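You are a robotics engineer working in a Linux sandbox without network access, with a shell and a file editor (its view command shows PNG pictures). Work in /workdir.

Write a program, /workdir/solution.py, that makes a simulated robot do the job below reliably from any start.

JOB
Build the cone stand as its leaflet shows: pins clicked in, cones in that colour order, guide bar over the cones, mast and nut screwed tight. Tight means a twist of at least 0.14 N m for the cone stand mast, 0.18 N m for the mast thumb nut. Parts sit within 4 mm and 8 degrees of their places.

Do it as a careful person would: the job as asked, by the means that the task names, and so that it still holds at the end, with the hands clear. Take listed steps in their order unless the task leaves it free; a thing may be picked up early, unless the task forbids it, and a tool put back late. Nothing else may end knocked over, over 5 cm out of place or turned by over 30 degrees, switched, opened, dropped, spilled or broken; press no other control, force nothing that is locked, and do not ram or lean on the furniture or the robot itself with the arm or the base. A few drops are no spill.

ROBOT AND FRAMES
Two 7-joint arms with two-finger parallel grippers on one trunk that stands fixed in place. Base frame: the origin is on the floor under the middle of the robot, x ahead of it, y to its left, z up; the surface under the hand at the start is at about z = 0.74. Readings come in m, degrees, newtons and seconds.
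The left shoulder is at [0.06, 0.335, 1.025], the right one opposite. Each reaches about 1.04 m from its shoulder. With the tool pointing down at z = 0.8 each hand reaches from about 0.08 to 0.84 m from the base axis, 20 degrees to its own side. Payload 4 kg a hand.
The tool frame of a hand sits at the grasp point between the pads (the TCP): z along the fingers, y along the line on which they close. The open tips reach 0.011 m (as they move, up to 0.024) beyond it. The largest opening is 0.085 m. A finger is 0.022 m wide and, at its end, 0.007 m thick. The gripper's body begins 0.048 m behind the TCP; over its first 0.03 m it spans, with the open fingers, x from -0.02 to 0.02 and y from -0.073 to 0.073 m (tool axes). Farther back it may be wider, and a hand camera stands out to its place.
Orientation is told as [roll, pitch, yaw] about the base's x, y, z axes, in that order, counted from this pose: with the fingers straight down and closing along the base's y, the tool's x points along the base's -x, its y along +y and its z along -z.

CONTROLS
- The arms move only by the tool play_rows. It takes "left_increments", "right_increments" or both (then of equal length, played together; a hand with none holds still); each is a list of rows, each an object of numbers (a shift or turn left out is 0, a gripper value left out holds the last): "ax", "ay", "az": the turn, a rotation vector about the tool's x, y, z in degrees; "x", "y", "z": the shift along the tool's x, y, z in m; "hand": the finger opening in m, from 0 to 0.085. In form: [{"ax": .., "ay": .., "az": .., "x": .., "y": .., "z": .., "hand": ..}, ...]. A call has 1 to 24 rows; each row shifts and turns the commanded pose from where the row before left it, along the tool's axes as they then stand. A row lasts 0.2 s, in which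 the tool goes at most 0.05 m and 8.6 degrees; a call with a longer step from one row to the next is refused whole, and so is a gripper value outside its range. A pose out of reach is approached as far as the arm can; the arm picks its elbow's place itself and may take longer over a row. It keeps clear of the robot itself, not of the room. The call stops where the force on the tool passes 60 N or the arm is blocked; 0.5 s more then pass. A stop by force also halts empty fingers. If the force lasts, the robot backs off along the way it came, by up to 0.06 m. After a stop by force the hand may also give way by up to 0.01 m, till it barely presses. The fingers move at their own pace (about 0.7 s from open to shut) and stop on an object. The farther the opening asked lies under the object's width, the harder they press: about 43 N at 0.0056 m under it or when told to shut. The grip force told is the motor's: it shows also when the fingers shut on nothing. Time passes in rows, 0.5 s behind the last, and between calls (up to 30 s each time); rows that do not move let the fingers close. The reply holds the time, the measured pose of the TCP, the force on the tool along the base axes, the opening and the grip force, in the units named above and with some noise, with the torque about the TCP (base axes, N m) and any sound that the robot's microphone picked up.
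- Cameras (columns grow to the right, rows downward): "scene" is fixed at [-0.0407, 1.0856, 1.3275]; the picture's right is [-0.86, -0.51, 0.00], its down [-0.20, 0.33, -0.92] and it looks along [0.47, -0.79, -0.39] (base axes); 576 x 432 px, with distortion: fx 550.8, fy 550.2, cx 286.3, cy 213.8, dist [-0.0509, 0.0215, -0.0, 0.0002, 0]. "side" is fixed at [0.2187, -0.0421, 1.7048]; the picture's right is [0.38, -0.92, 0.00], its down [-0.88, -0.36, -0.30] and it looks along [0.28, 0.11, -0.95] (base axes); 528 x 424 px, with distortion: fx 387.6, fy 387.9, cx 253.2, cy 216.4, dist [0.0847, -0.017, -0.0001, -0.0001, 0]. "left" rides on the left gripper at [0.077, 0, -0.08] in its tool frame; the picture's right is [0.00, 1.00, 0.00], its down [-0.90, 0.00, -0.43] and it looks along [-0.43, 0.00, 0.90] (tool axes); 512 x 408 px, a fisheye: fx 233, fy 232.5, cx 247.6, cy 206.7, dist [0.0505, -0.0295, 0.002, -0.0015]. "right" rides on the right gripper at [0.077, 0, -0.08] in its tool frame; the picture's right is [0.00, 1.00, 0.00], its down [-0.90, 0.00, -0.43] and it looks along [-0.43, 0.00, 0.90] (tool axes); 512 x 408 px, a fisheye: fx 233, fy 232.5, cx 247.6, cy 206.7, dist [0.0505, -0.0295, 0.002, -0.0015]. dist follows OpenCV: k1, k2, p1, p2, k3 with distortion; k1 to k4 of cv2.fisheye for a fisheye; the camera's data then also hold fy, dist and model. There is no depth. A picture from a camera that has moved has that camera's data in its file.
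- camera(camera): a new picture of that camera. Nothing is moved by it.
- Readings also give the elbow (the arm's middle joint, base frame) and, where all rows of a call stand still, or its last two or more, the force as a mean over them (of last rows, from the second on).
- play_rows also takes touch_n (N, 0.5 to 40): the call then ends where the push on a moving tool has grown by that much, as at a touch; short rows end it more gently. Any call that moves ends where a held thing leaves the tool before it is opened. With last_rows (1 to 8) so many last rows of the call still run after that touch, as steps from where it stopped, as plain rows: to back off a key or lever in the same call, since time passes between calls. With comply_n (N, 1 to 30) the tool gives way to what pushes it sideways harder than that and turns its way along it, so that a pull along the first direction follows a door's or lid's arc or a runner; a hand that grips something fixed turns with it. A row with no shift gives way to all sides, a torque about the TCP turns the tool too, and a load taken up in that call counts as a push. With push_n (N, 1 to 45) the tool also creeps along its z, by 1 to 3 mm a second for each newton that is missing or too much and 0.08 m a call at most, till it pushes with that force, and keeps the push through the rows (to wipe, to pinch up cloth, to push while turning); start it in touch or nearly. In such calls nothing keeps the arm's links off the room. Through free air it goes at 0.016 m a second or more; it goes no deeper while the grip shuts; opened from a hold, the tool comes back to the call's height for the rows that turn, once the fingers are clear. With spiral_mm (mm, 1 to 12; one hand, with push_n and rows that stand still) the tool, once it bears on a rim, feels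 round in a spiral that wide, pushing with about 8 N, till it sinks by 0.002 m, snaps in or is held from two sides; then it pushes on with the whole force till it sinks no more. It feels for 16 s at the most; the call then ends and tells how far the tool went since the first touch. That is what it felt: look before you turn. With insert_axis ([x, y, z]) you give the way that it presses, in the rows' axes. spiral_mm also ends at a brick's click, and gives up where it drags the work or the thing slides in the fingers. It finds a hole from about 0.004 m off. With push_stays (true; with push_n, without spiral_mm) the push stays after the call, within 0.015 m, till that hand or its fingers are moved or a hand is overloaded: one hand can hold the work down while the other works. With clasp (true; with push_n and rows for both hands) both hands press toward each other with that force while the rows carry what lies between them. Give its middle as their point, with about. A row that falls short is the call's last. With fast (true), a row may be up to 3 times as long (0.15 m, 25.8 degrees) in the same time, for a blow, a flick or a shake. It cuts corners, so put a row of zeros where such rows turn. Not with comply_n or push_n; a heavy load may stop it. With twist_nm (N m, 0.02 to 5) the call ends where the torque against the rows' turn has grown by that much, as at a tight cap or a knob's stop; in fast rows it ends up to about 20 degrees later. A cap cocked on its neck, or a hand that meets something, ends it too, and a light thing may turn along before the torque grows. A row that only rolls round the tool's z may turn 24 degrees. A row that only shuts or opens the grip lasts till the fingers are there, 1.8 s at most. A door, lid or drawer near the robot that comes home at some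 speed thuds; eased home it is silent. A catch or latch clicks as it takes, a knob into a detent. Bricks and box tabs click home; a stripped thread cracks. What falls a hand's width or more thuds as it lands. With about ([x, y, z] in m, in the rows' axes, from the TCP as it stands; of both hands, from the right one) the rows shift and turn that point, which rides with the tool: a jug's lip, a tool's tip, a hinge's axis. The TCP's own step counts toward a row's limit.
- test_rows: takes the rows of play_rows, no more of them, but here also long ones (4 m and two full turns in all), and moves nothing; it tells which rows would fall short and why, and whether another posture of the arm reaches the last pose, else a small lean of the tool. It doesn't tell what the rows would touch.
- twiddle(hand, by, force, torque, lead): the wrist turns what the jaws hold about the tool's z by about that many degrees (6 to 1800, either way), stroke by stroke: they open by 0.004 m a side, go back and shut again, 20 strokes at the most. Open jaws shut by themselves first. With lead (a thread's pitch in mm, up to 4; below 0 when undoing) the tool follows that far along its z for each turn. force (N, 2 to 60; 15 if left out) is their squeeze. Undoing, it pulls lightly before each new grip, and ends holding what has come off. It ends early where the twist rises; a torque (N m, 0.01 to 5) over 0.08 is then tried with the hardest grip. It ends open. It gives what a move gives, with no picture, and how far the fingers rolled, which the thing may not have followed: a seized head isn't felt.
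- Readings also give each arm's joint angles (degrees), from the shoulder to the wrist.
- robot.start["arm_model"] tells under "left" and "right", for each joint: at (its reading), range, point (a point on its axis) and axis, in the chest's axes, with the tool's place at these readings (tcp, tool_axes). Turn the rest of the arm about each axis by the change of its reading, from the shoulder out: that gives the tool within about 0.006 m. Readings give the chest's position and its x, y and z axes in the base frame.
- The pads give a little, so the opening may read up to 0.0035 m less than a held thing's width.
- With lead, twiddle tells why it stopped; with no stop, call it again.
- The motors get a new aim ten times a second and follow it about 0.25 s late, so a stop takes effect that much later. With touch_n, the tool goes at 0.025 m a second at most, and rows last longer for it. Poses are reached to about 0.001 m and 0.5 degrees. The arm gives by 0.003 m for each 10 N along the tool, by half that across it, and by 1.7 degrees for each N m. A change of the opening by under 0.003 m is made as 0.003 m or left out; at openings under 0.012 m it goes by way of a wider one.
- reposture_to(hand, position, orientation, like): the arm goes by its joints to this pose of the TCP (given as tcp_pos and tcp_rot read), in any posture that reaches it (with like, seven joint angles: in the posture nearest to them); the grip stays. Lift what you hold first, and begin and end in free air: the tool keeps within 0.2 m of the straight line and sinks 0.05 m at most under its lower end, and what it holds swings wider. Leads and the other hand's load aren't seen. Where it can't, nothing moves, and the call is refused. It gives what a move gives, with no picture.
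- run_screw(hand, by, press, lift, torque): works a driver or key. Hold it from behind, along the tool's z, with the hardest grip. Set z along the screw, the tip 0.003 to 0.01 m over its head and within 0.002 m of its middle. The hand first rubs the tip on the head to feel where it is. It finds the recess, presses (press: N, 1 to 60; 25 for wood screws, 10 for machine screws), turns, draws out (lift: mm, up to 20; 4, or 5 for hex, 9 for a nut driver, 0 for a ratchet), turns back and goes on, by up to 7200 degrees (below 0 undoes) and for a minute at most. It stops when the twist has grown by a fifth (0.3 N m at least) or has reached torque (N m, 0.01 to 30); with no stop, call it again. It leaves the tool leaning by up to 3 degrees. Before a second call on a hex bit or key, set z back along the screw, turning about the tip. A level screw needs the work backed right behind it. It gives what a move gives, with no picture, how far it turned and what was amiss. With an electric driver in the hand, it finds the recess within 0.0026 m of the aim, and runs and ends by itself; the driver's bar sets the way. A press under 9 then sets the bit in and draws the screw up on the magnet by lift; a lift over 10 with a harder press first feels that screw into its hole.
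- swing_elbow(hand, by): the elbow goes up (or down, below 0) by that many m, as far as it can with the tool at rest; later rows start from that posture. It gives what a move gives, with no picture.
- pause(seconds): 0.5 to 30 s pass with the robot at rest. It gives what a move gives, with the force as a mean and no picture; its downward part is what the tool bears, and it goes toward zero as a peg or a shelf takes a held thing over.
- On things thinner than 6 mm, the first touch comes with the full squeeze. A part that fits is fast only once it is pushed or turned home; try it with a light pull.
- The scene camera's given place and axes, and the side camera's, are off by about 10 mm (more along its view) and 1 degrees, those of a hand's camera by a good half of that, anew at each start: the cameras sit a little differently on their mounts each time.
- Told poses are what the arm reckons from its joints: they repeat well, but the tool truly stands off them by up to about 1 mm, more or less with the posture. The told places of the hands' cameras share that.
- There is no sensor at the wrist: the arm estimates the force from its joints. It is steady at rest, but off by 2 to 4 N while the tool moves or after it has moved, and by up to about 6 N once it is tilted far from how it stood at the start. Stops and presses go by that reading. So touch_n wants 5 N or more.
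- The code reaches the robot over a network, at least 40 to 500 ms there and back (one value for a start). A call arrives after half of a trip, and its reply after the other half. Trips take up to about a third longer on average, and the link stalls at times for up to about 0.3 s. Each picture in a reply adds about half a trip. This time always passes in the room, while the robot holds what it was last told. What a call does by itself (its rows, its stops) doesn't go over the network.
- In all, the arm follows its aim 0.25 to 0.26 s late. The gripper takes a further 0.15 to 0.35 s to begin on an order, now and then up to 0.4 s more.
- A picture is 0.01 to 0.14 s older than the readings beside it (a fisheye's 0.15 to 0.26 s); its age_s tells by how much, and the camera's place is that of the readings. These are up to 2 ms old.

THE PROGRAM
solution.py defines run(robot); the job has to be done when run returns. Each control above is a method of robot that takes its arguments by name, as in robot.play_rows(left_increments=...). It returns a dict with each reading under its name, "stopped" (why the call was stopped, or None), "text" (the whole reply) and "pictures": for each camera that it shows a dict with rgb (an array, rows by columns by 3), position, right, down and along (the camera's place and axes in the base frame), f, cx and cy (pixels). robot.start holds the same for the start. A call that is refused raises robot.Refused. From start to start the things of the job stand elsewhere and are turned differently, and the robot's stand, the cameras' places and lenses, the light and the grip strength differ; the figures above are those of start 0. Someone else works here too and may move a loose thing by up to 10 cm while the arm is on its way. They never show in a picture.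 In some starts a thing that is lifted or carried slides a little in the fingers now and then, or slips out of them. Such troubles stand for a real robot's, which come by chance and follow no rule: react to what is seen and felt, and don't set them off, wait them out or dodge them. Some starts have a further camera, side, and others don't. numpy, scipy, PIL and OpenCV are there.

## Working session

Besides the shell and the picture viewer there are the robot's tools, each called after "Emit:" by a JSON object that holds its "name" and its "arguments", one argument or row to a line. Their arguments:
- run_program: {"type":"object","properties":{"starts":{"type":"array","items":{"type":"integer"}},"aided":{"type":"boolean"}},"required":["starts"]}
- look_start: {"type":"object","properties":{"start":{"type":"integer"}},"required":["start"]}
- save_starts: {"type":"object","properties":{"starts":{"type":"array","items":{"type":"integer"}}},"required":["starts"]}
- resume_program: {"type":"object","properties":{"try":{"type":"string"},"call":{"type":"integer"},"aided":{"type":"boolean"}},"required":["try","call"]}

Start 0 reads:
time: 0.0
left_tcp_pos: [0.4144, 0.1989, 1.0875]
left_tcp_rot: [0.0, 0.0, -0.1]
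left_contact_force: [0.0, 0.0, 0.0]
left_torque: [0.0, 0.0, 0.0]
left_grip_width: 0.0853
left_grasp_force: 0.1
left_joint angles: [1.4, 10.4, -22.8, 88.3, 4.0, 82.2, 155.7]
left_elbow: [0.1329, 0.334, 1.4392]
right_tcp_pos: [0.4372, -0.1414, 1.0791]
right_tcp_rot: [0.0, 0.1, -0.1]
right_contact_force: [0.0, 0.0, 0.0]
right_torque: [0.0, 0.0, 0.0]
right_grip_width: 0.0853
right_grasp_force: 0.1
right_joint angles: [-1.6, 19.6, -40.2, 81.4, 12.5, 83.6, 141.5]
right_elbow: [0.1972, -0.3409, 1.423]
chest position: [0.0002, 0.0, 1.0247]
chest axes: [[1.0, -0.0004, 0.0], [0.0004, 1.0, 0.0], [0.0, 0.0, 1.0]]
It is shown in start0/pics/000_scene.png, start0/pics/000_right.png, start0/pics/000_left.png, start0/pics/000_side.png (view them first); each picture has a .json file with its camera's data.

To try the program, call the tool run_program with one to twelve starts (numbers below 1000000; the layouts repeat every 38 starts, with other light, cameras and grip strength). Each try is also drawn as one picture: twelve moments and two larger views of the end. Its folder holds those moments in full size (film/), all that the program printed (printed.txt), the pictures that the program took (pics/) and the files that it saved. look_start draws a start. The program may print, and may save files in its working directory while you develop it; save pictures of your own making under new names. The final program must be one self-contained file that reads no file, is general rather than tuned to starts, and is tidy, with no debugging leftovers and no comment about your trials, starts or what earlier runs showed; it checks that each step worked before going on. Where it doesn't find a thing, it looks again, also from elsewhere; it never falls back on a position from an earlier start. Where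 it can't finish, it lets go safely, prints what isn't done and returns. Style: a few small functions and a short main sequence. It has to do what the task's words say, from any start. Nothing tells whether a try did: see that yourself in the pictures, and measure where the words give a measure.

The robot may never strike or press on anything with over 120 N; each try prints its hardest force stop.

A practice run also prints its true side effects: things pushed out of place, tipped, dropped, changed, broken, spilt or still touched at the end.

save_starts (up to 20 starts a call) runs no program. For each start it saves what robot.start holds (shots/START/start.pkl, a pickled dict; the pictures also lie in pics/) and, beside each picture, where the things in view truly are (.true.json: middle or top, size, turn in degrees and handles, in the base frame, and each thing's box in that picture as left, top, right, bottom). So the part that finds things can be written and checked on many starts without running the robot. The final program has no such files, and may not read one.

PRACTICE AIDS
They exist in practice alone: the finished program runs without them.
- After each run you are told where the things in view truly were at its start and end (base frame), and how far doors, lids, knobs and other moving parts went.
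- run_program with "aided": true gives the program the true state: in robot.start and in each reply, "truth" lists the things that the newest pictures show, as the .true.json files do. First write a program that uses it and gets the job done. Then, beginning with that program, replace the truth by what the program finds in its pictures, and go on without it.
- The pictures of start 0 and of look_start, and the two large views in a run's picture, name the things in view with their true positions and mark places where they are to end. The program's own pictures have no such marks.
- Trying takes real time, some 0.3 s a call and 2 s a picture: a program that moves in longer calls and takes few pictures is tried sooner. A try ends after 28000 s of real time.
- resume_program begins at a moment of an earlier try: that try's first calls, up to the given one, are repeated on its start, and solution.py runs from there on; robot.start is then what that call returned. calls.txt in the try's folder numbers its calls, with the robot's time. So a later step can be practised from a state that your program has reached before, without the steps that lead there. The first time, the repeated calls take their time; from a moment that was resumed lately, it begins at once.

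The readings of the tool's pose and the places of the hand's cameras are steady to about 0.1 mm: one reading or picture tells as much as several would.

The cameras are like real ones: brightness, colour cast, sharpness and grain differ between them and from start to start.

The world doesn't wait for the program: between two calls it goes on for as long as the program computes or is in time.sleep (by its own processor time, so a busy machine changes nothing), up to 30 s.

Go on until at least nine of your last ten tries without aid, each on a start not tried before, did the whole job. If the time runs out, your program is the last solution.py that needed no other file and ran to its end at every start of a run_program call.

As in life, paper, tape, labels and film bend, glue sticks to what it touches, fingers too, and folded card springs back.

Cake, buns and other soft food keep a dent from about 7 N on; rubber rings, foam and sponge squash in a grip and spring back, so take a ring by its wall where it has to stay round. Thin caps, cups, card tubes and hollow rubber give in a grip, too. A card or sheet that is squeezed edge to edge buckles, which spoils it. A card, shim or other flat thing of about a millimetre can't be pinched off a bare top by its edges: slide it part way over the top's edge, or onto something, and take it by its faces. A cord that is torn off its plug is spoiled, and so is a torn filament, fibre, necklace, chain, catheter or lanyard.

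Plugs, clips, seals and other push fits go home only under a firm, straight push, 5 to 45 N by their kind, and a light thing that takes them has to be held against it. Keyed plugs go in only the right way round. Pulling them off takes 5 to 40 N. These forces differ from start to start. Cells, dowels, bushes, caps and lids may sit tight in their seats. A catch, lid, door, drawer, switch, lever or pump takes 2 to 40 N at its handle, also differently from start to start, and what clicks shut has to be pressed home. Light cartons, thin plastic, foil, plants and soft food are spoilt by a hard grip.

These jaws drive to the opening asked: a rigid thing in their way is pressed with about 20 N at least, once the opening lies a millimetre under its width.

```bash
cd /workdir; ls -laR . | head -60; for f in start0/pics/*.json; do echo $f; cat $f; echo; done; nproc; free -g
```

```text
.:
total 16
drwxr-xr-x  4 agent agent 4096 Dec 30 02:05 .
drwxr-xr-x 22 root  root  4096 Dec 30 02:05 ..
drwxr-xr-x  2 agent agent 4096 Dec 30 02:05 pics
drwxr-xr-x  3 agent agent 4096 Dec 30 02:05 start0

./pics:
total 8
drwxr-xr-x 2 agent agent 4096 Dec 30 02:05 .
drwxr-xr-x 4 agent agent 4096 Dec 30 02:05 ..

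./start0:
total 12
drwxr-xr-x 3 agent agent 4096 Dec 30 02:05 .
drwxr-xr-x 4 agent agent 4096 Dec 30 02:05 ..
drwxr-xr-x 2 agent agent 4096 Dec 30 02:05 pics

./start0/pics:
total 1260
drwxr-xr-x 2 agent agent   4096 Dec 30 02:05 .
drwxr-xr-x 3 agent agent   4096 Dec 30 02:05 ..
-rw-r--r-- 1 agent agent    269 Jan  1  1970 000_left.json
-rw-r--r-- 1 agent agent 279883 Jan  1  1970 000_left.png
-rw-r--r-- 1 agent agent    271 Jan  1  1970 000_right.json
-rw-r--r-- 1 agent agent 270501 Jan  1  1970 000_right.png
-rw-r--r-- 1 agent agent    275 Jan  1  1970 000_scene.json
-rw-r--r-- 1 agent agent 409009 Jan  1  1970 000_scene.png
-rw-r--r-- 1 agent agent    278 Jan  1  1970 000_side.json
-rw-r--r-- 1 agent agent 298958 Jan  1  1970 000_side.png
start0/pics/000_left.json
{"position": [0.337, 0.1996, 1.1671], "right": [0.0007, 1.0, -0.0015], "down": [0.9025, -0.0, 0.4308], "along": [0.4308, -0.0016, -0.9025], "f": 233.0, "cx": 247.6, "cy": 206.7, "fy": 232.5, "dist": [0.0505, -0.0295, 0.002, -0.0015], "model": "fisheye", "age_s": 0.236}
start0/pics/000_right.json
{"position": [0.36, -0.1414, 1.1594], "right": [0.0004, 1.0, -0.0005], "down": [0.9029, -0.0002, 0.4299], "along": [0.4299, -0.0006, -0.9029], "f": 233.0, "cx": 247.6, "cy": 206.7, "fy": 232.5, "dist": [0.0505, -0.0295, 0.002, -0.0015], "model": "fisheye", "age_s": 0.22}
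start0/pics/000_scene.json
{"position": [-0.0407, 1.0856, 1.3275], "right": [-0.862, -0.5069, 0.0], "down": [-0.1969, 0.3348, -0.9215], "along": [0.4671, -0.7943, -0.3884], "f": 550.8, "cx": 286.3, "cy": 213.8, "fy": 550.2, "dist": [-0.0509, 0.0215, -0.0, 0.0002, 0], "model": "radial", "age_s": 0.042}
start0/pics/000_side.json
{"position": [0.2187, -0.0421, 1.7048], "right": [0.3812, -0.9245, 0.0], "down": [-0.8824, -0.3638, -0.2982], "along": [0.2757, 0.1137, -0.9545], "f": 387.6, "cx": 253.2, "cy": 216.4, "fy": 387.9, "dist": [0.0847, -0.017, -0.0001, -0.0001, 0], "model": "radial", "age_s": 0.018}
2
               total        used        free      shared  buff/cache   available
Mem:               3           0           3           0           0           3
Swap:              0           0           0
```

View /workdir/start0/pics/000_scene.png

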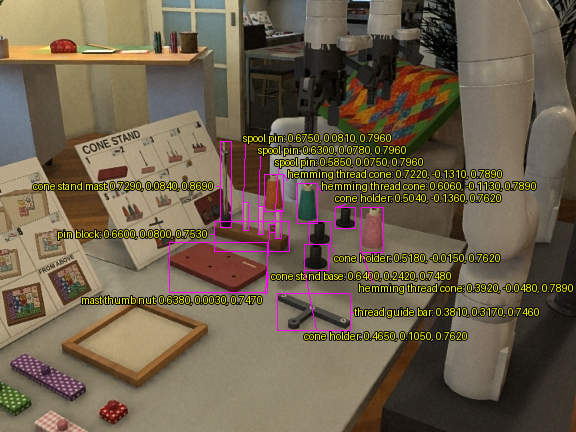

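View /workdir/start0/pics/000_right.png

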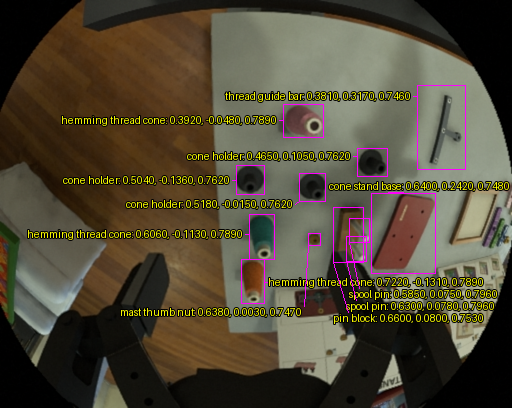

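View /workdir/start0/pics/000_left.png

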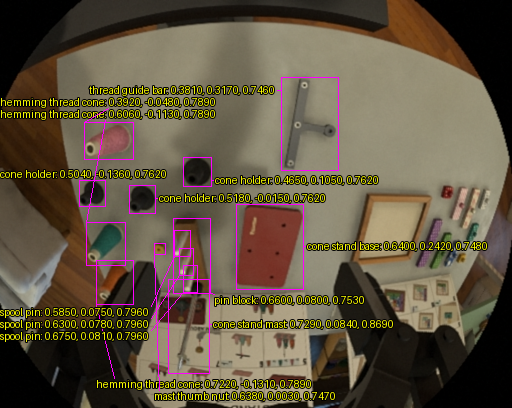

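View /workdir/start0/pics/000_side.png

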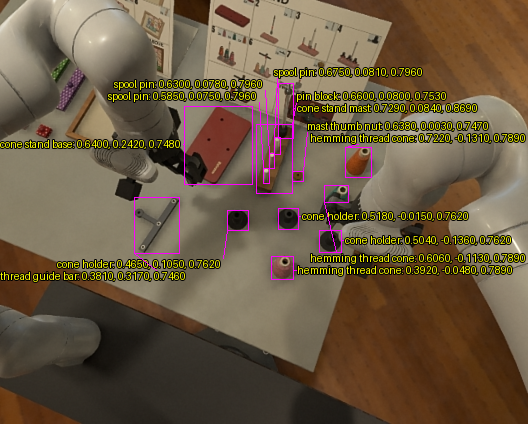

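Emit:
{"name": "save_starts", "arguments": {
  "starts": [0,1,2,3,4,5,6,7,8,9,10,11,12,13,14,15,16,17,18,19]
}}

```text
shots/0: start.pkl, pics/000_scene.true.json, pics/000_right.true.json, pics/000_left.true.json, pics/000_side.true.json
shots/1: start.pkl, pics/000_scene.true.json, pics/000_right.true.json, pics/000_left.true.json, pics/000_side.true.json
shots/2: start.pkl, pics/000_scene.true.json, pics/000_right.true.json, pics/000_left.true.json, pics/000_side.true.json
shots/3: start.pkl, pics/000_scene.true.json, pics/000_right.true.json, pics/000_left.true.json, pics/000_side.true.json
shots/4: start.pkl, pics/000_scene.true.json, pics/000_right.true.json, pics/000_left.true.json, pics/000_side.true.json
shots/5: start.pkl, pics/000_scene.true.json, pics/000_right.true.json, pics/000_left.true.json, pics/000_side.true.json
shots/6: start.pkl, pics/000_scene.true.json, pics/000_right.true.json, pics/000_left.true.json, pics/000_side.true.json
shots/7: start.pkl, pics/000_scene.true.json, pics/000_right.true.json, pics/000_left.true.json, pics/000_side.true.json
shots/8: start.pkl, pics/000_scene.true.json, pics/000_right.true.json, pics/000_left.true.json, pics/000_side.true.json
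shots/9: start.pkl, pics/000_scene.true.json, pics/000_right.true.json, pics/000_left.true.json, pics/000_side.true.json
shots/10: start.pkl, pics/000_scene.true.json, pics/000_right.true.json, pics/000_left.true.json, pics/000_side.true.json
shots/11: start.pkl, pics/000_scene.true.json, pics/000_right.true.json, pics/000_left.true.json, pics/000_side.true.json
shots/12: start.pkl, pics/000_scene.true.json, pics/000_right.true.json, pics/000_left.true.json, pics/000_side.true.json
shots/13: start.pkl, pics/000_scene.true.json, pics/000_right.true.json, pics/000_left.true.json, pics/000_side.true.json
shots/14: start.pkl, pics/000_scene.true.json, pics/000_right.true.json, pics/000_left.true.json, pics/000_side.true.json
shots/15: start.pkl, pics/000_scene.true.json, pics/000_right.true.json, pics/000_left.true.json, pics/000_side.true.json
shots/16: start.pkl, pics/000_scene.true.json, pics/000_right.true.json, pics/000_left.true.json, pics/000_side.true.json
shots/17: start.pkl, pics/000_scene.true.json, pics/000_right.true.json, pics/000_left.true.json, pics/000_side.true.json
shots/18: start.pkl, pics/000_scene.true.json, pics/000_right.true.json, pics/000_left.true.json, pics/000_side.true.json
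shots/19: start.pkl, pics/000_scene.true.json, pics/000_right.true.json, pics/000_left.true.json, pics/000_side.true.json
```

```bash
cd /workdir; ls -R shots/0; python3 -c "
import json,pickle
for c in ['scene','left']:
    d=json.load(open(f'shots/0/pics/000_{c}.true.json'))
    print(json.dumps(d)[:6000]); print()
s=pickle.load(open('shots/0/start.pkl','rb'))
for k,v in s.items():
    if k!='pictures': print(k,v)
for k,v in s['pictures'].items(): print(k,{a:(b if a!='rgb' else b.shape) for a,b in v.items()})
"; python3 -V; pip list 2>/dev/null
```

```text
shots/0:
pics
start.pkl

shots/0/pics:
000_left.json
000_left.png
000_left.true.json
000_right.json
000_right.png
000_right.true.json
000_scene.json
000_scene.png
000_scene.true.json
000_side.json
000_side.png
000_side.true.json
{"time_s": 0.0, "things": [{"name": "cone stand base", "centre": [0.64, 0.242, 0.748], "size": [0.206, 0.115, 0.016], "yaw": 173.0, "tilt": 0, "foot_top_z": [0.74, 0.756], "box": [169, 242, 267, 292]}, {"name": "cone holder", "centre": [0.504, -0.136, 0.762], "size": [0.054, 0.051, 0.045], "yaw": -121.0, "tilt": 0, "foot_top_z": [0.74, 0.785], "box": [335, 207, 355, 228]}, {"name": "hemming thread cone", "centre": [0.722, -0.131, 0.789], "size": [0.054, 0.051, 0.098], "yaw": -26.0, "tilt": 0, "foot_top_z": [0.74, 0.838], "box": [264, 174, 283, 211]}, {"name": "cone holder", "centre": [0.518, -0.015, 0.762], "size": [0.054, 0.051, 0.045], "yaw": -178.0, "tilt": 0, "foot_top_z": [0.74, 0.785], "box": [309, 221, 330, 244]}, {"name": "hemming thread cone", "centre": [0.606, -0.113, 0.789], "size": [0.054, 0.051, 0.098], "yaw": -156.0, "tilt": 0, "foot_top_z": [0.74, 0.838], "box": [297, 183, 317, 223]}, {"name": "cone holder", "centre": [0.465, 0.105, 0.762], "size": [0.054, 0.051, 0.045], "yaw":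 31.0, "tilt": 0, "foot_top_z": [0.74, 0.785], "box": [304, 244, 328, 270]}, {"name": "hemming thread cone", "centre": [0.392, -0.048, 0.789], "size": [0.054, 0.051, 0.098], "yaw": -34.0, "tilt": 0, "foot_top_z": [0.74, 0.838], "box": [361, 207, 383, 252]}, {"name": "thread guide bar", "centre": [0.381, 0.317, 0.746], "size": [0.16, 0.078, 0.012], "yaw": -7.0, "tilt": 0, "foot_top_z": [0.74, 0.752], "box": [277, 293, 350, 330]}, {"name": "cone stand mast", "centre": [0.729, 0.084, 0.869], "size": [0.026, 0.025, 0.226], "yaw": -86.0, "tilt": 0, "foot_top_z": [0.756, 0.982], "box": [220, 141, 231, 227]}, {"name": "spool pin", "centre": [0.585, 0.075, 0.796], "size": [0.012, 0.012, 0.08], "yaw": -86.0, "tilt": 0, "foot_top_z": [0.756, 0.836], "box": [275, 210, 281, 238]}, {"name": "spool pin", "centre": [0.63, 0.078, 0.796], "size": [0.012, 0.012, 0.08], "yaw": -86.0, "tilt": 0, "foot_top_z": [0.756, 0.836], "box": [258, 206, 263, 234]}, {"name": "spool pin", "centre": [0.675, 0.081, 0.796], "size": [0.012, 0.012, 0.08], "yaw": -86.0, "tilt": 0, "foot_top_z": [0.756, 0.836], "box": [243, 202, 248, 230]}, {"name": "mast thumb nut", "centre": [0.638, 0.003, 0.747], "size": [0.026, 0.025, 0.015], "yaw": 75.0, "tilt": 0, "foot_top_z": [0.74, 0.755], "box": [269, 224, 275, 232]}, {"name": "pin block", "centre": [0.66, 0.08, 0.753], "size": [0.044, 0.19, 0.026], "yaw": -86.0, "tilt": 0, "foot_top_z": [0.74, 0.766], "box": [214, 221, 289, 251]}]}

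{"time_s": 0.0, "things": [{"name": "cone stand base", "centre": [0.64, 0.242, 0.748], "size": [0.206, 0.115, 0.016], "yaw": 173.0, "tilt": 0, "foot_top_z": [0.74, 0.756], "box": [236, 204, 303, 289]}, {"name": "cone holder", "centre": [0.504, -0.136, 0.762], "size": [0.054, 0.051, 0.045], "yaw": -121.0, "tilt": 0, "foot_top_z": [0.74, 0.785], "box": [79, 180, 105, 206]}, {"name": "hemming thread cone", "centre": [0.722, -0.131, 0.789], "size": [0.054, 0.051, 0.098], "yaw": -26.0, "tilt": 0, "foot_top_z": [0.74, 0.838], "box": [96, 260, 133, 304]}, {"name": "cone holder", "centre": [0.518, -0.015, 0.762], "size": [0.054, 0.051, 0.045], "yaw": -178.0, "tilt": 0, "foot_top_z": [0.74, 0.785], "box": [129, 185, 155, 213]}, {"name": "hemming thread cone", "centre": [0.606, -0.113, 0.789], "size": [0.054, 0.051, 0.098], "yaw": -156.0, "tilt": 0, "foot_top_z": [0.74, 0.838], "box": [86, 222, 125, 265]}, {"name": "cone holder", "centre": [0.465, 0.105, 0.762], "size": [0.054, 0.051, 0.045], "yaw": 31.0, "tilt": 0, "foot_top_z": [0.74, 0.785], "box": [183, 157, 211, 186]}, {"name": "hemming thread cone", "centre": [0.392, -0.048, 0.789], "size": [0.054, 0.051, 0.098], "yaw": -34.0, "tilt": 0, "foot_top_z": [0.74, 0.838], "box": [84, 122, 133, 159]}, {"name": "thread guide bar", "centre": [0.381, 0.317, 0.746], "size": [0.16, 0.078, 0.012], "yaw": -7.0, "tilt": 0, "foot_top_z": [0.74, 0.752], "box": [281, 77, 338, 170]}, {"name": "cone stand mast", "centre": [0.729, 0.084, 0.869], "size": [0.026, 0.025, 0.226], "yaw": -86.0, "tilt": 0, "foot_top_z": [0.756, 0.982], "box": [168, 279, 209, 373]}, {"name": "spool pin", "centre": [0.585, 0.075, 0.796], "size": [0.012, 0.012, 0.08], "yaw": -86.0, "tilt": 0, "foot_top_z": [0.756, 0.836], "box": [174, 230, 190, 256]}, {"name": "spool pin",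 "centre": [0.63, 0.078, 0.796], "size": [0.012, 0.012, 0.08], "yaw": -86.0, "tilt": 0, "foot_top_z": [0.756, 0.836], "box": [179, 248, 193, 275]}, {"name": "spool pin", "centre": [0.675, 0.081, 0.796], "size": [0.012, 0.012, 0.08], "yaw": -86.0, "tilt": 0, "foot_top_z": [0.756, 0.836], "box": [183, 265, 197, 292]}, {"name": "mast thumb nut", "centre": [0.638, 0.003, 0.747], "size": [0.026, 0.025, 0.015], "yaw": 75.0, "tilt": 0, "foot_top_z": [0.74, 0.755], "box": [154, 243, 165, 254]}, {"name": "pin block", "centre": [0.66, 0.08, 0.753], "size": [0.044, 0.19, 0.026], "yaw": -86.0, "tilt": 0, "foot_top_z": [0.74, 0.766], "box": [173, 218, 210, 293]}]}

stopped None
text time: 0.0
left_tcp_pos: [0.4144, 0.1989, 1.0875]
left_tcp_rot: [0.0, 0.0, -0.1]
left_contact_force: [0.0, 0.0, 0.0]
left_torque: [0.0, 0.0, 0.0]
left_grip_width: 0.0853
left_grasp_force: 0.1
left_joint angles: [1.4, 10.4, -22.8, 88.3, 4.0, 82.2, 155.7]
left_elbow: [0.1329, 0.334, 1.4392]
right_tcp_pos: [0.4372, -0.1414, 1.0791]
right_tcp_rot: [0.0, 0.1, -0.1]
right_contact_force: [0.0, 0.0, 0.0]
right_torque: [0.0, 0.0, 0.0]
right_grip_width: 0.0853
right_grasp_force: 0.1
right_joint angles: [-1.6, 19.6, -40.2, 81.4, 12.5, 83.6, 141.5]
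right_elbow: [0.1972, -0.3409, 1.423]
chest position: [0.0002, 0.0, 1.0247]
chest axes: [[1.0, -0.0004, 0.0], [0.0004, 1.0, 0.0], [0.0, 0.0, 1.0]]
time 0.0
left_tcp_pos [0.4144, 0.1989, 1.0875]
left_tcp_rot [0.0, 0.0, -0.1]
left_contact_force [0.0, 0.0, 0.0]
left_torque [0.0, 0.0, 0.0]
left_grip_width 0.0853
left_grasp_force 0.1
left_joint angles [1.4, 10.4, -22.8, 88.3, 4.0, 82.2, 155.7]
left_elbow [0.1329, 0.334, 1.4392]
right_tcp_pos [0.4372, -0.1414, 1.0791]
right_tcp_rot [0.0, 0.1, -0.1]
right_contact_force [0.0, 0.0, 0.0]
right_torque [0.0, 0.0, 0.0]
right_grip_width 0.0853
right_grasp_force 0.1
right_joint angles [-1.6, 19.6, -40.2, 81.4, 12.5, 83.6, 141.5]
right_elbow [0.1972, -0.3409, 1.423]
chest position [0.0002, 0.0, 1.0247]
chest axes [[1.0, -0.0004, 0.0], [0.0004, 1.0, 0.0], [0.0, 0.0, 1.0]]
arm_model {'left': {'at': [1.41, 10.35, -22.77, 88.27, 4.0, 82.18, 155.68], 'range': [[-175.0, 175.0], [-126.0, 126.0], [-175.0, 175.0], [2.0, 145.0], [-175.0, 175.0], [-117.0, 117.0], [-175.0, 175.0]], 'point': [[0.06, 0.33, -0.1284], [0.0601, 0.3354, 0.0], [0.0981, 0.3408, 0.207], [0.1333, 0.3341, 0.4144], [0.3188, 0.243, 0.3865], [0.4143, 0.1995, 0.3721], [0.4142, 0.1992, 0.2046]], 'axis': [[0.0, 0.0, -1.0], [0.0246, 0.9997, 0.0], [0.1797, -0.0044, 0.9837], [0.4033, 0.9124, -0.0695], [0.9023, -0.4091, -0.136], [0.4129, 0.9108, -0.0005], [0.0, -0.0005, -1.0]], 'slides': [False, False, False, False, False, False, False], 'tcp': [0.4142, 0.1992, 0.0626], 'tool_axes': [[-1.0, 0.0012, 0.0], [0.0012, 1.0, -0.0005], [0.0, -0.0005, -1.0]]}, 'right': {'at': [-1.56, 19.56, -40.18, 81.45, 12.51, 83.56, 141.55], 'range': [[-175.0, 175.0], [-126.0, 126.0], [-175.0, 175.0], [2.0, 145.0], [-175.0, 175.0], [-117.0, 117.0], [-175.0, 175.0]], 'point': [[0.06, -0.33, -0.1284], [0.0599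, -0.3354, 0.0], [0.1301, -0.3437, 0.1982], [0.1968, -0.3406, 0.3979], [0.3554, -0.207, 0.3757], [0.4377, -0.1415, 0.3638], [0.4375, -0.1413, 0.1963]], 'axis': [[0.0, 0.0, 1.0], [0.0272, 0.9996, 0.0], [-0.3347, 0.0091, -0.9423], [-0.5869, 0.7803, 0.216], [-0.7788, -0.6171, 0.1128], [-0.621, 0.7838, 0.0008], [0.001, -0.0002, 1.0]], 'slides': [False, False, False, False, False, False, False], 'tcp': [0.4373, -0.1413, 0.0543], 'tool_axes': [[-1.0, 0.0012, 0.001], [0.0012, 1.0, 0.0002], [-0.001, 0.0002, -1.0]]}}
scene {'position': array([-0.0407,  1.0856,  1.3275]), 'right': array([-0.862 , -0.5069,  0.    ]), 'down': array([-0.1969,  0.3348, -0.9215]), 'along': array([ 0.4671, -0.7943, -0.3884]), 'f': 550.8, 'cx': 286.3, 'cy': 213.8, 'fy': 550.2, 'dist': array([-0.0509,  0.0215, -0.    ,  0.0002,  0.    ]), 'model': 'radial', 'age_s': 0.042, 'rgb': (432, 576, 3)}
right {'position': array([ 0.36  , -0.1414,  1.1594]), 'right': array([ 4.e-04,  1.e+00, -5.e-04]), 'down': array([ 9.029e-01, -2.000e-04,  4.299e-01]), 'along': array([ 4.299e-01, -6.000e-04, -9.029e-01]), 'f': 233.0, 'cx': 247.6, 'cy': 206.7, 'fy': 232.5, 'dist': array([ 0.0505, -0.0295,  0.002 , -0.0015]), 'model': 'fisheye', 'age_s': 0.22, 'rgb': (408, 512, 3)}
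left {'position': array([0.337 , 0.1996, 1.1671]), 'right': array([ 7.0e-04,  1.0e+00, -1.5e-03]), 'down': array([ 0.9025, -0.    ,  0.4308]), 'along': array([ 0.4308, -0.0016, -0.9025]), 'f': 233.0, 'cx': 247.6, 'cy': 206.7, 'fy': 232.5, 'dist': array([ 0.0505, -0.0295,  0.002 , -0.0015]), 'model': 'fisheye', 'age_s': 0.236, 'rgb': (408, 512, 3)}
side {'position': array([ 0.2187, -0.0421,  1.7048]), 'right': array([ 0.3812, -0.9245,  0.    ]), 'down': array([-0.8824, -0.3638, -0.2982]), 'along': array([ 0.2757,  0.1137, -0.9545]), 'f': 387.6, 'cx': 253.2, 'cy': 216.4, 'fy': 387.9, 'dist': array([ 0.0847, -0.017 , -0.0001, -0.0001,  0.    ]), 'model': 'radial', 'age_s': 0.018, 'rgb': (424, 528, 3)}
Python 3.13.15
```

Emit:
{"name": "save_starts", "arguments": {
  "starts": [20,21,22,23,24,25,26,27,28,29,30,31,32,33,34,35,36,37,38,39]
}}

```text
shots/20: start.pkl, pics/000_scene.true.json, pics/000_right.true.json, pics/000_left.true.json, pics/000_side.true.json
shots/21: start.pkl, pics/000_scene.true.json, pics/000_right.true.json, pics/000_left.true.json, pics/000_side.true.json
shots/22: start.pkl, pics/000_scene.true.json, pics/000_right.true.json, pics/000_left.true.json, pics/000_side.true.json
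shots/23: start.pkl, pics/000_scene.true.json, pics/000_right.true.json, pics/000_left.true.json, pics/000_side.true.json
shots/24: start.pkl, pics/000_scene.true.json, pics/000_right.true.json, pics/000_left.true.json, pics/000_side.true.json
shots/25: start.pkl, pics/000_scene.true.json, pics/000_right.true.json, pics/000_left.true.json, pics/000_side.true.json
shots/26: start.pkl, pics/000_scene.true.json, pics/000_right.true.json, pics/000_left.true.json, pics/000_side.true.json
shots/27: start.pkl, pics/000_scene.true.json, pics/000_right.true.json, pics/000_left.true.json, pics/000_side.true.json
shots/28: start.pkl, pics/000_scene.true.json, pics/000_right.true.json, pics/000_left.true.json, pics/000_side.true.json
shots/29: start.pkl, pics/000_scene.true.json, pics/000_right.true.json, pics/000_left.true.json, pics/000_side.true.json
shots/30: start.pkl, pics/000_scene.true.json, pics/000_right.true.json, pics/000_left.true.json, pics/000_side.true.json
shots/31: start.pkl, pics/000_scene.true.json, pics/000_right.true.json, pics/000_left.true.json, pics/000_side.true.json
shots/32: start.pkl, pics/000_scene.true.json, pics/000_right.true.json, pics/000_left.true.json, pics/000_side.true.json
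shots/33: start.pkl, pics/000_scene.true.json, pics/000_right.true.json, pics/000_left.true.json, pics/000_side.true.json
shots/34: start.pkl, pics/000_scene.true.json, pics/000_right.true.json, pics/000_left.true.json, pics/000_side.true.json
shots/35: start.pkl, pics/000_scene.true.json, pics/000_right.true.json, pics/000_left.true.json, pics/000_side.true.json
shots/36: start.pkl, pics/000_scene.true.json, pics/000_right.true.json, pics/000_left.true.json, pics/000_side.true.json
shots/37: start.pkl, pics/000_scene.true.json, pics/000_right.true.json, pics/000_left.true.json, pics/000_side.true.json
shots/38: start.pkl, pics/000_scene.true.json, pics/000_right.true.json, pics/000_left.true.json, pics/000_side.true.json
shots/39: start.pkl, pics/000_scene.true.json, pics/000_right.true.json, pics/000_left.true.json, pics/000_side.true.json
```

```bash
cd /workdir; mkdir -p tmp; cat > truth.py <<'E'
import json,glob,os
def truth(s):
    out=[]
    for f in sorted(glob.glob(f'/workdir/shots/{s}/pics/*.true.json')):
        for t in json.load(open(f))['things']:
            if not any(o['name']==t['name'] and o['centre']==t['centre'] for o in out): out.append(t)
    return out
E
python3 -c "
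from truth import *
import pickle
for s in range(40):
    T=truth(s)
    st=pickle.load(open(f'shots/{s}/start.pkl','rb'))
    print('==',s,list(st['pictures']),st['left_tcp_pos'],st['right_tcp_pos'],st['chest position'], st['pictures']['scene']['position'])
    d={}
    for t in T: d.setdefault(t['name'],[]).append(t)
    for k in sorted(d):
        if k=='spool pin':
            print('   ',k,len(d[k]),d[k][0]['size']);continue
        print('   ',k,[(t['centre'][0],t['centre'][1],t['yaw']) if k not in('cone holder','hemming thread cone') else (t['centre'][0],t['centre'][1]) for t in d[k]],d[k][0]['size'],d[k][0]['foot_top_z'])
" > tmp/layouts.txt; head -130 tmp/layouts.txt
```

```text
== 0 ['scene', 'right', 'left', 'side'] [0.4144, 0.1989, 1.0875] [0.4372, -0.1414, 1.0791] [0.0002, 0.0, 1.0247] [-0.0407  1.0856  1.3275]
    cone holder [(0.504, -0.136), (0.518, -0.015), (0.465, 0.105)] [0.054, 0.051, 0.045] [0.74, 0.785]
    cone stand base [(0.64, 0.242, 173.0)] [0.206, 0.115, 0.016] [0.74, 0.756]
    cone stand mast [(0.729, 0.084, -86.0)] [0.026, 0.025, 0.226] [0.756, 0.982]
    hemming thread cone [(0.722, -0.131), (0.606, -0.113), (0.392, -0.048)] [0.054, 0.051, 0.098] [0.74, 0.838]
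    mast thumb nut [(0.638, 0.003, 75.0)] [0.026, 0.025, 0.015] [0.74, 0.755]
    pin block [(0.66, 0.08, -86.0)] [0.044, 0.19, 0.026] [0.74, 0.766]
    spool pin 3 [0.012, 0.012, 0.08]
    thread guide bar [(0.381, 0.317, -7.0)] [0.16, 0.078, 0.012] [0.74, 0.752]
== 1 ['scene', 'right', 'left', 'side'] [0.4314, 0.1579, 1.0555] [0.5139, -0.1771, 0.9977] [-0.0, -0.0002, 1.0249] [0.371  0.8526 1.1674]
    cone holder [(0.327, 0.092), (0.313, -0.049), (0.72, -0.249)] [0.054, 0.051, 0.045] [0.74, 0.785]
    cone stand base [(0.65, 0.172, -102.0)] [0.206, 0.115, 0.016] [0.74, 0.756]
    cone stand leaflet [(0.874, 0.035, -90.0)] [0.42, 0.193, 0.265] [0.74, 1.005]
    cone stand mast [(0.676, 0.005, -86.0)] [0.026, 0.025, 0.226] [0.756, 0.982]
    hemming thread cone [(0.724, -0.173), (0.641, -0.082), (0.435, -0.204)] [0.054, 0.051, 0.098] [0.74, 0.838]
    mast thumb nut [(0.515, -0.16, 100.0)] [0.026, 0.025, 0.015] [0.74, 0.755]
    pin block [(0.606, 0.0, -86.0)] [0.044, 0.19, 0.026] [0.74, 0.766]
    quilt block frame [(0.595, 0.435, -90.0)] [0.179, 0.179, 0.018] [0.74, 0.758]
    spool pin 3 [0.012, 0.012, 0.08]
    thread guide bar [(0.471, 0.176, -116.0)] [0.16, 0.078, 0.012] [0.74, 0.752]
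== 2 ['scene', 'right', 'left', 'side'] [0.5611, 0.5002, 0.9823] [0.4817, -0.5482, 1.0578] [0.0, 0.0, 1.0249] [-0.2935  0.9204  1.3825]
    cone holder [(0.556, -0.011), (0.537, 0.227), (0.744, -0.091)] [0.054, 0.051, 0.045] [0.74, 0.785]
    cone stand base [(0.714, 0.297, -82.0)] [0.206, 0.115, 0.016] [0.74, 0.756]
    cone stand mast [(0.732, 0.116, -101.0)] [0.026, 0.025, 0.226] [0.756, 0.982]
    hemming thread cone [(0.83, -0.129), (0.641, 0.027), (0.425, 0.039)] [0.054, 0.051, 0.098] [0.74, 0.838]
    mast thumb nut [(0.714, 0.044, 33.0)] [0.026, 0.025, 0.015] [0.74, 0.755]
    quilt block frame [(0.645, 0.535, -90.0)] [0.179, 0.179, 0.018] [0.74, 0.758]
    spool pin 3 [0.012, 0.012, 0.08]
    square patch [(0.545, 0.685, -90.0)] [0.03, 0.03, 0.026] [0.74, 0.766]
    strip patch [(0.695, 0.685, -90.0)] [0.03, 0.15, 0.026] [0.74, 0.766]
    thread guide bar [(0.417, 0.295, 114.0)] [0.16, 0.078, 0.012] [0.74, 0.752]
== 3 ['scene', 'right', 'left', 'side'] [0.4363, 0.1453, 1.0792] [0.4709, -0.2703, 1.0589] [-0.0001, -0.0, 1.0247] [0.1888 0.7183 1.1706]
    cone holder [(0.358, -0.014), (0.42, -0.181), (0.507, -0.297)] [0.054, 0.051, 0.045] [0.74, 0.785]
    cone stand base [(0.6, 0.137, -49.0)] [0.206, 0.115, 0.016] [0.74, 0.756]
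    cone stand mast [(0.712, -0.048, -89.0)] [0.026, 0.025, 0.226] [0.756, 0.982]
    hemming thread cone [(0.659, -0.22), (0.668, -0.13), (0.558, -0.19)] [0.054, 0.051, 0.098] [0.74, 0.838]
    mast thumb nut [(0.536, -0.119, -159.0)] [0.026, 0.025, 0.015] [0.74, 0.755]
    pin block [(0.642, -0.049, -89.0)] [0.044, 0.19, 0.026] [0.74, 0.766]
    quilt block frame [(0.595, 0.385, -90.0)] [0.179, 0.179, 0.018] [0.74, 0.758]
    spool pin 3 [0.012, 0.012, 0.08]
    thread guide bar [(0.368, 0.135, 34.0)] [0.16, 0.078, 0.012] [0.74, 0.752]
== 4 ['scene', 'right', 'left', 'side'] [0.4705, 0.4442, 1.025] [0.4476, -0.1077, 1.0614] [0.0001, -0.0001, 1.0249] [0.0679 0.8305 1.1715]
    cone holder [(0.39, 0.153), (0.479, 0.054), (0.713, -0.06)] [0.054, 0.051, 0.045] [0.74, 0.785]
    cone stand base [(0.671, 0.296, -76.0)] [0.206, 0.115, 0.016] [0.74, 0.756]
    cone stand mast [(0.715, 0.114, -92.0)] [0.026, 0.025, 0.226] [0.756, 0.982]
    hemming thread cone [(0.611, -0.101), (0.535, -0.154), (0.455, -0.126)] [0.054, 0.051, 0.098] [0.74, 0.838]
    mast thumb nut [(0.43, 0.221, 66.0)] [0.026, 0.025, 0.015] [0.74, 0.755]
    quilt block frame [(0.595, 0.535, -90.0)] [0.179, 0.179, 0.018] [0.74, 0.758]
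    spool pin 3 [0.012, 0.012, 0.08]
    square patch [(0.495, 0.685, -90.0)] [0.03, 0.03, 0.026] [0.74, 0.766]
    strip patch [(0.645, 0.685, -90.0)] [0.03, 0.15, 0.026] [0.74, 0.766]
    thread guide bar [(0.455, 0.33, 25.0)] [0.16, 0.078, 0.012] [0.74, 0.752]
== 5 ['scene', 'right', 'left', 'side'] [0.49, 0.2359, 1.0348] [0.4329, -0.1539, 1.0506] [-0.0, 0.0001, 1.025] [ 0.1973 -0.7226  1.2553]
    cone holder [(0.392, 0.108), (0.657, -0.159), (0.664, -0.254)] [0.054, 0.051, 0.045] [0.74, 0.785]
    cone stand base [(0.63, 0.173, 119.0)] [0.206, 0.115, 0.016] [0.74, 0.756]
    cone stand mast [(0.681, -0.008, -89.0)] [0.026, 0.025, 0.226] [0.756, 0.982]
    hemming thread cone [(0.509, -0.108), (0.789, -0.231), (0.363, -0.063)] [0.054, 0.051, 0.098] [0.74, 0.838]
    mast thumb nut [(0.445, -0.176, -172.0)] [0.026, 0.025, 0.015] [0.74, 0.755]
    pin block [(0.611, -0.01, -89.0)] [0.044, 0.19, 0.026] [0.74, 0.766]
    quilt block frame [(0.595, 0.435, -90.0)] [0.179, 0.179, 0.018] [0.74, 0.758]
    spool pin 3 [0.012, 0.012, 0.08]
    thread guide bar [(0.402, 0.259, -41.0)] [0.16, 0.078, 0.012] [0.74, 0.752]
== 6 ['scene', 'right', 'left', 'side'] [0.4741, 0.265, 1.0292] [0.5192, -0.1595, 0.9842] [-0.0, -0.0001, 1.0249] [ 0.1961 -0.8124  1.096 ]
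    cone holder [(0.767, -0.238), (0.762, -0.136), (0.619, -0.15)] [0.054, 0.051, 0.045] [0.74, 0.785]
    cone stand base [(0.7, 0.129, 56.0)] [0.206, 0.115, 0.016] [0.74, 0.756]
    cone stand mast [(0.749, -0.029, -84.0)] [0.026, 0.025, 0.226] [0.756, 0.982]
    hemming thread cone [(0.492, -0.139), (0.458, -0.31), (0.47, 0.043)] [0.054, 0.051, 0.098] [0.74, 0.838]
    mast thumb nut [(0.456, -0.059, 21.0)] [0.026, 0.025, 0.015] [0.74, 0.755]
    pin block [(0.68, -0.036, -84.0)] [0.044, 0.19, 0.026] [0.74, 0.766]
    quilt block frame [(0.645, 0.385, -90.0)] [0.179, 0.179, 0.018] [0.74, 0.758]
    spool pin 3 [0.012, 0.012, 0.08]
    square patch [(0.545, 0.535, -90.0)] [0.03, 0.03, 0.026] [0.74, 0.766]
    thread guide bar [(0.474, 0.202, 144.0)] [0.16, 0.078, 0.012] [0.74, 0.752]
== 7 ['scene', 'right', 'left', 'side'] [0.43, 0.1621, 1.0775] [0.4939, -0.228, 1.0292] [-0.0001, 0.0, 1.0246] [0.4688 0.7747 1.0552]
    cone holder [(0.502, -0.23), (0.811, -0.276), (0.662, -0.127)] [0.054, 0.051, 0.045] [0.74, 0.785]
    cone stand base [(0.593, 0.172, 5.0)] [0.206, 0.115, 0.016] [0.74, 0.756]
    cone stand mast [(0.653, -0.025, -88.0)] [0.026, 0.025, 0.226] [0.756, 0.982]
    hemming thread cone [(0.373, -0.101), (0.528, -0.13), (0.674, -0.215)] [0.054, 0.051, 0.098] [0.74, 0.838]
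    mast thumb nut [(0.407, -0.173, -171.0)] [0.026, 0.025, 0.015] [0.74, 0.755]
    pin block [(0.583, -0.028, -88.0)] [0.044, 0.19, 0.026] [0.74, 0.766]
    quilt block frame [(0.595, 0.385, -90.0)] [0.179, 0.179, 0.018] [0.74, 0.758]
    spool pin 3 [0.012, 0.012, 0.08]
    thread guide bar [(0.375, 0.162, 127.0)] [0.16, 0.078, 0.012] [0.74, 0.752]
== 8 ['scene', 'right', 'left', 'side'] [0.5266, 0.3385, 0.999] [0.449, -0.1001, 1.0776] [0.0, -0.0, 1.0247] [0.4031 0.9096 1.2124]
    cone holder [(0.704, -0.085), (0.443, 0.09), (0.657, 0.001)] [0.054, 0.051, 0.045] [0.74, 0.785]
    cone stand base [(0.64, 0.302, -91.0)] [0.206, 0.115, 0.016] [0.74, 0.756]
    cone stand mast [(0.685, 0.108, -91.0)] [0.026, 0.025, 0.226] [0.756, 0.982]
    hemming thread cone [(0.431, 0.203), (0.552, 0.009), (0.437, -0.131)] [0.054, 0.051, 0.098] [0.74, 0.838]
    mast thumb nut [(0.739, 0.169, 178.0)] [0.026, 0.025, 0.015] [0.74, 0.755]
    pin block [(0.615, 0.109, -91.0)] [0.044, 0.19, 0.026] [0.74, 0.766]
    quilt block frame [(0.595, 0.535, -90.0)] [0.179, 0.179, 0.018] [0.74, 0.758]
    spool pin 3 [0.012, 0.012, 0.08]
    square patch [(0.495, 0.685, -90.0)] [0.03, 0.03, 0.026] [0.74, 0.766]
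    thread guide bar [(0.462, 0.332, -140.0)] [0.16, 0.078, 0.012] [0.74, 0.752]
== 9 ['scene', 'right', 'left', 'side'] [0.4911, 0.2341, 1.0597] [0.4361, -0.1466, 1.0558] [-0.0002, 0.0001, 1.0248] [ 0.3004 -0.7213  1.226 ]
    cone holder [(0.52, -0.185), (0.65, -0.043), (0.617, -0.222)] [0.054, 0.051, 0.045] [0.74, 0.785]
    cone stand base [(0.593, 0.228, -67.0)] [0.206, 0.115, 0.016] [0.74, 0.756]
    cone stand mast [(0.723, 0.062, -89.0)] [0.026, 0.025, 0.226] [0.756, 0.982]
    hemming thread cone [(0.569, -0.091), (0.705, -0.19), (0.424, 0.005)] [0.054, 0.051, 0.098] [0.74, 0.838]
    mast thumb nut [(0.41, -0.087, -116.0)] [0.026, 0.025, 0.015] [0.74, 0.755]
    pin block [(0.653, 0.061, -89.0)] [0.044, 0.19, 0.026] [0.74, 0.766]
    quilt block frame [(0.595, 0.485, -90.0)] [0.179, 0.179, 0.018] [0.74, 0.758]
    spool pin 3 [0.012, 0.012, 0.08]
    thread guide bar [(0.378, 0.206, 101.0)] [0.16, 0.078, 0.012] [0.74, 0.752]
== 10 ['scene', 'right', 'left', 'side'] [0.4285, 0.1664, 1.0703] [0.5056, -0.2022, 1.0186] [0.0002, 0.0, 1.0246] [0.2339 0.8034 1.1417]
    cone holder [(0.419, -0.075), (0.605, -0.2), (0.692, -0.073)] [0.054, 0.051, 0.045] [0.74, 0.785]
    cone stand base [(0.645, 0.186, -83.0)] [0.206, 0.115, 0.016] [0.74, 0.756]
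    cone stand mast [(0.625, 0.008, -90.0)] [0.026, 0.025, 0.226] [0.756, 0.982]
    hemming thread cone [(0.713, -0.229), (0.538, -0.106), (0.42, -0.251)] [0.054, 0.051, 0.098] [0.74, 0.838]
    mast thumb nut [(0.536, 0.268, 111.0)] [0.026, 0.025, 0.015] [0.74, 0.755]
    pin block [(0.555, 0.009, -90.0)] [0.044, 0.19, 0.026] [0.74, 0.766]
    spool pin 3 [0.012, 0.012, 0.08]
    thread guide bar [(0.388, 0.248, -25.0)] [0.16, 0.078, 0.012] [0.74, 0.752]
== 11 ['scene', 'right', 'left', 'side'] [0.4985, 0.2162, 1.0107] [0.4964, -0.2209, 0.981] [0.0, -0.0001, 1.0247] [0.215  0.8358 1.1561]
    cone holder [(0.442, 0.26), (0.674, -0.186), (0.439, 0.024)] [0.054, 0.051, 0.045] [0.74, 0.785]
    cone stand base [(0.729, 0.221, -82.0)] [0.206, 0.115, 0.016] [0.74, 0.756]
    cone stand mast [(0.749, 0.05, -87.0)] [0.026, 0.025, 0.226] [0.756, 0.982]
    hemming thread cone [(0.645, -0.045), (0.898, -0.156), (0.405, 0.104)] [0.054, 0.051, 0.098] [0.74, 0.838]
    mast thumb nut [(0.739, -0.097, 81.0)] [0.026, 0.025, 0.015] [0.74, 0.755]
    pin block [(0.679, 0.046, -87.0)] [0.044, 0.19, 0.026] [0.74, 0.766]
    quilt block frame [(0.645, 0.485, -90.0)] [0.179, 0.179, 0.018] [0.74, 0.758]
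    spool pin 3 [0.012, 0.012, 0.08]
    thread guide bar [(0.565, 0.26, 87.0)] [0.16, 0.078, 0.012] [0.74, 0.752]
== 12 ['scene', 'right', 'left', 'side'] [0.4373, 0.3223, 1.0541] [0.4472, -0.1065, 1.0747] [-0.0001, -0.0001, 1.0249] [-0.1004 -0.8877  1.1823]
    cone holder [(0.635, -0.169), (0.432, -0.07), (0.69, -0.012)] [0.054, 0.051, 0.045] [0.74, 0.785]
    cone stand base [(0.604, 0.266, -59.0)] [0.206, 0.115, 0.016] [0.74, 0.756]
    cone stand mast [(0.703, 0.079, -90.0)] [0.026, 0.025, 0.226] [0.756, 0.982]
    hemming thread cone [(0.401, 0.133), (0.721, -0.106), (0.544, -0.01)] [0.054, 0.051, 0.098] [0.74, 0.838]
    mast thumb nut [(0.425, 0.062, -57.0)] [0.026, 0.025, 0.015] [0.74, 0.755]
    pin block [(0.633, 0.08, -90.0)] [0.044, 0.19, 0.026] [0.74, 0.766]
```

```bash
cd /workdir; python3 -c "
import pickle,cv2,numpy as np
for cam in ['scene','side']:
  for g in range(0,40,12):
    ims=[]
    for s in range(g,min(g+12,40)):
        st=pickle.load(open(f'shots/{s}/start.pkl','rb'))
        if cam in st['pictures']:
            im=st['pictures'][cam]['rgb'][:,:,::-1].copy()
        else: im=np.zeros((432,576,3),np.uint8)
        im=cv2.resize(im,(500,375),interpolation=cv2.INTER_AREA)
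        cv2.putText(im,str(s),(5,25),0,0.9,(0,255,255),2)
        ims.append(im)
    while len(ims)<12: ims.append(ims[0]*0)
    cv2.imwrite(f'tmp/{cam}_{g}.png',np.vstack([np.hstack(ims[i:i+4]) for i in (0,4,8)]))
import scipy,PIL
print(cv2.__version__,np.__version__,scipy.__version__)
"
```

```text
4.12.0 2.3.5 1.16.1
```

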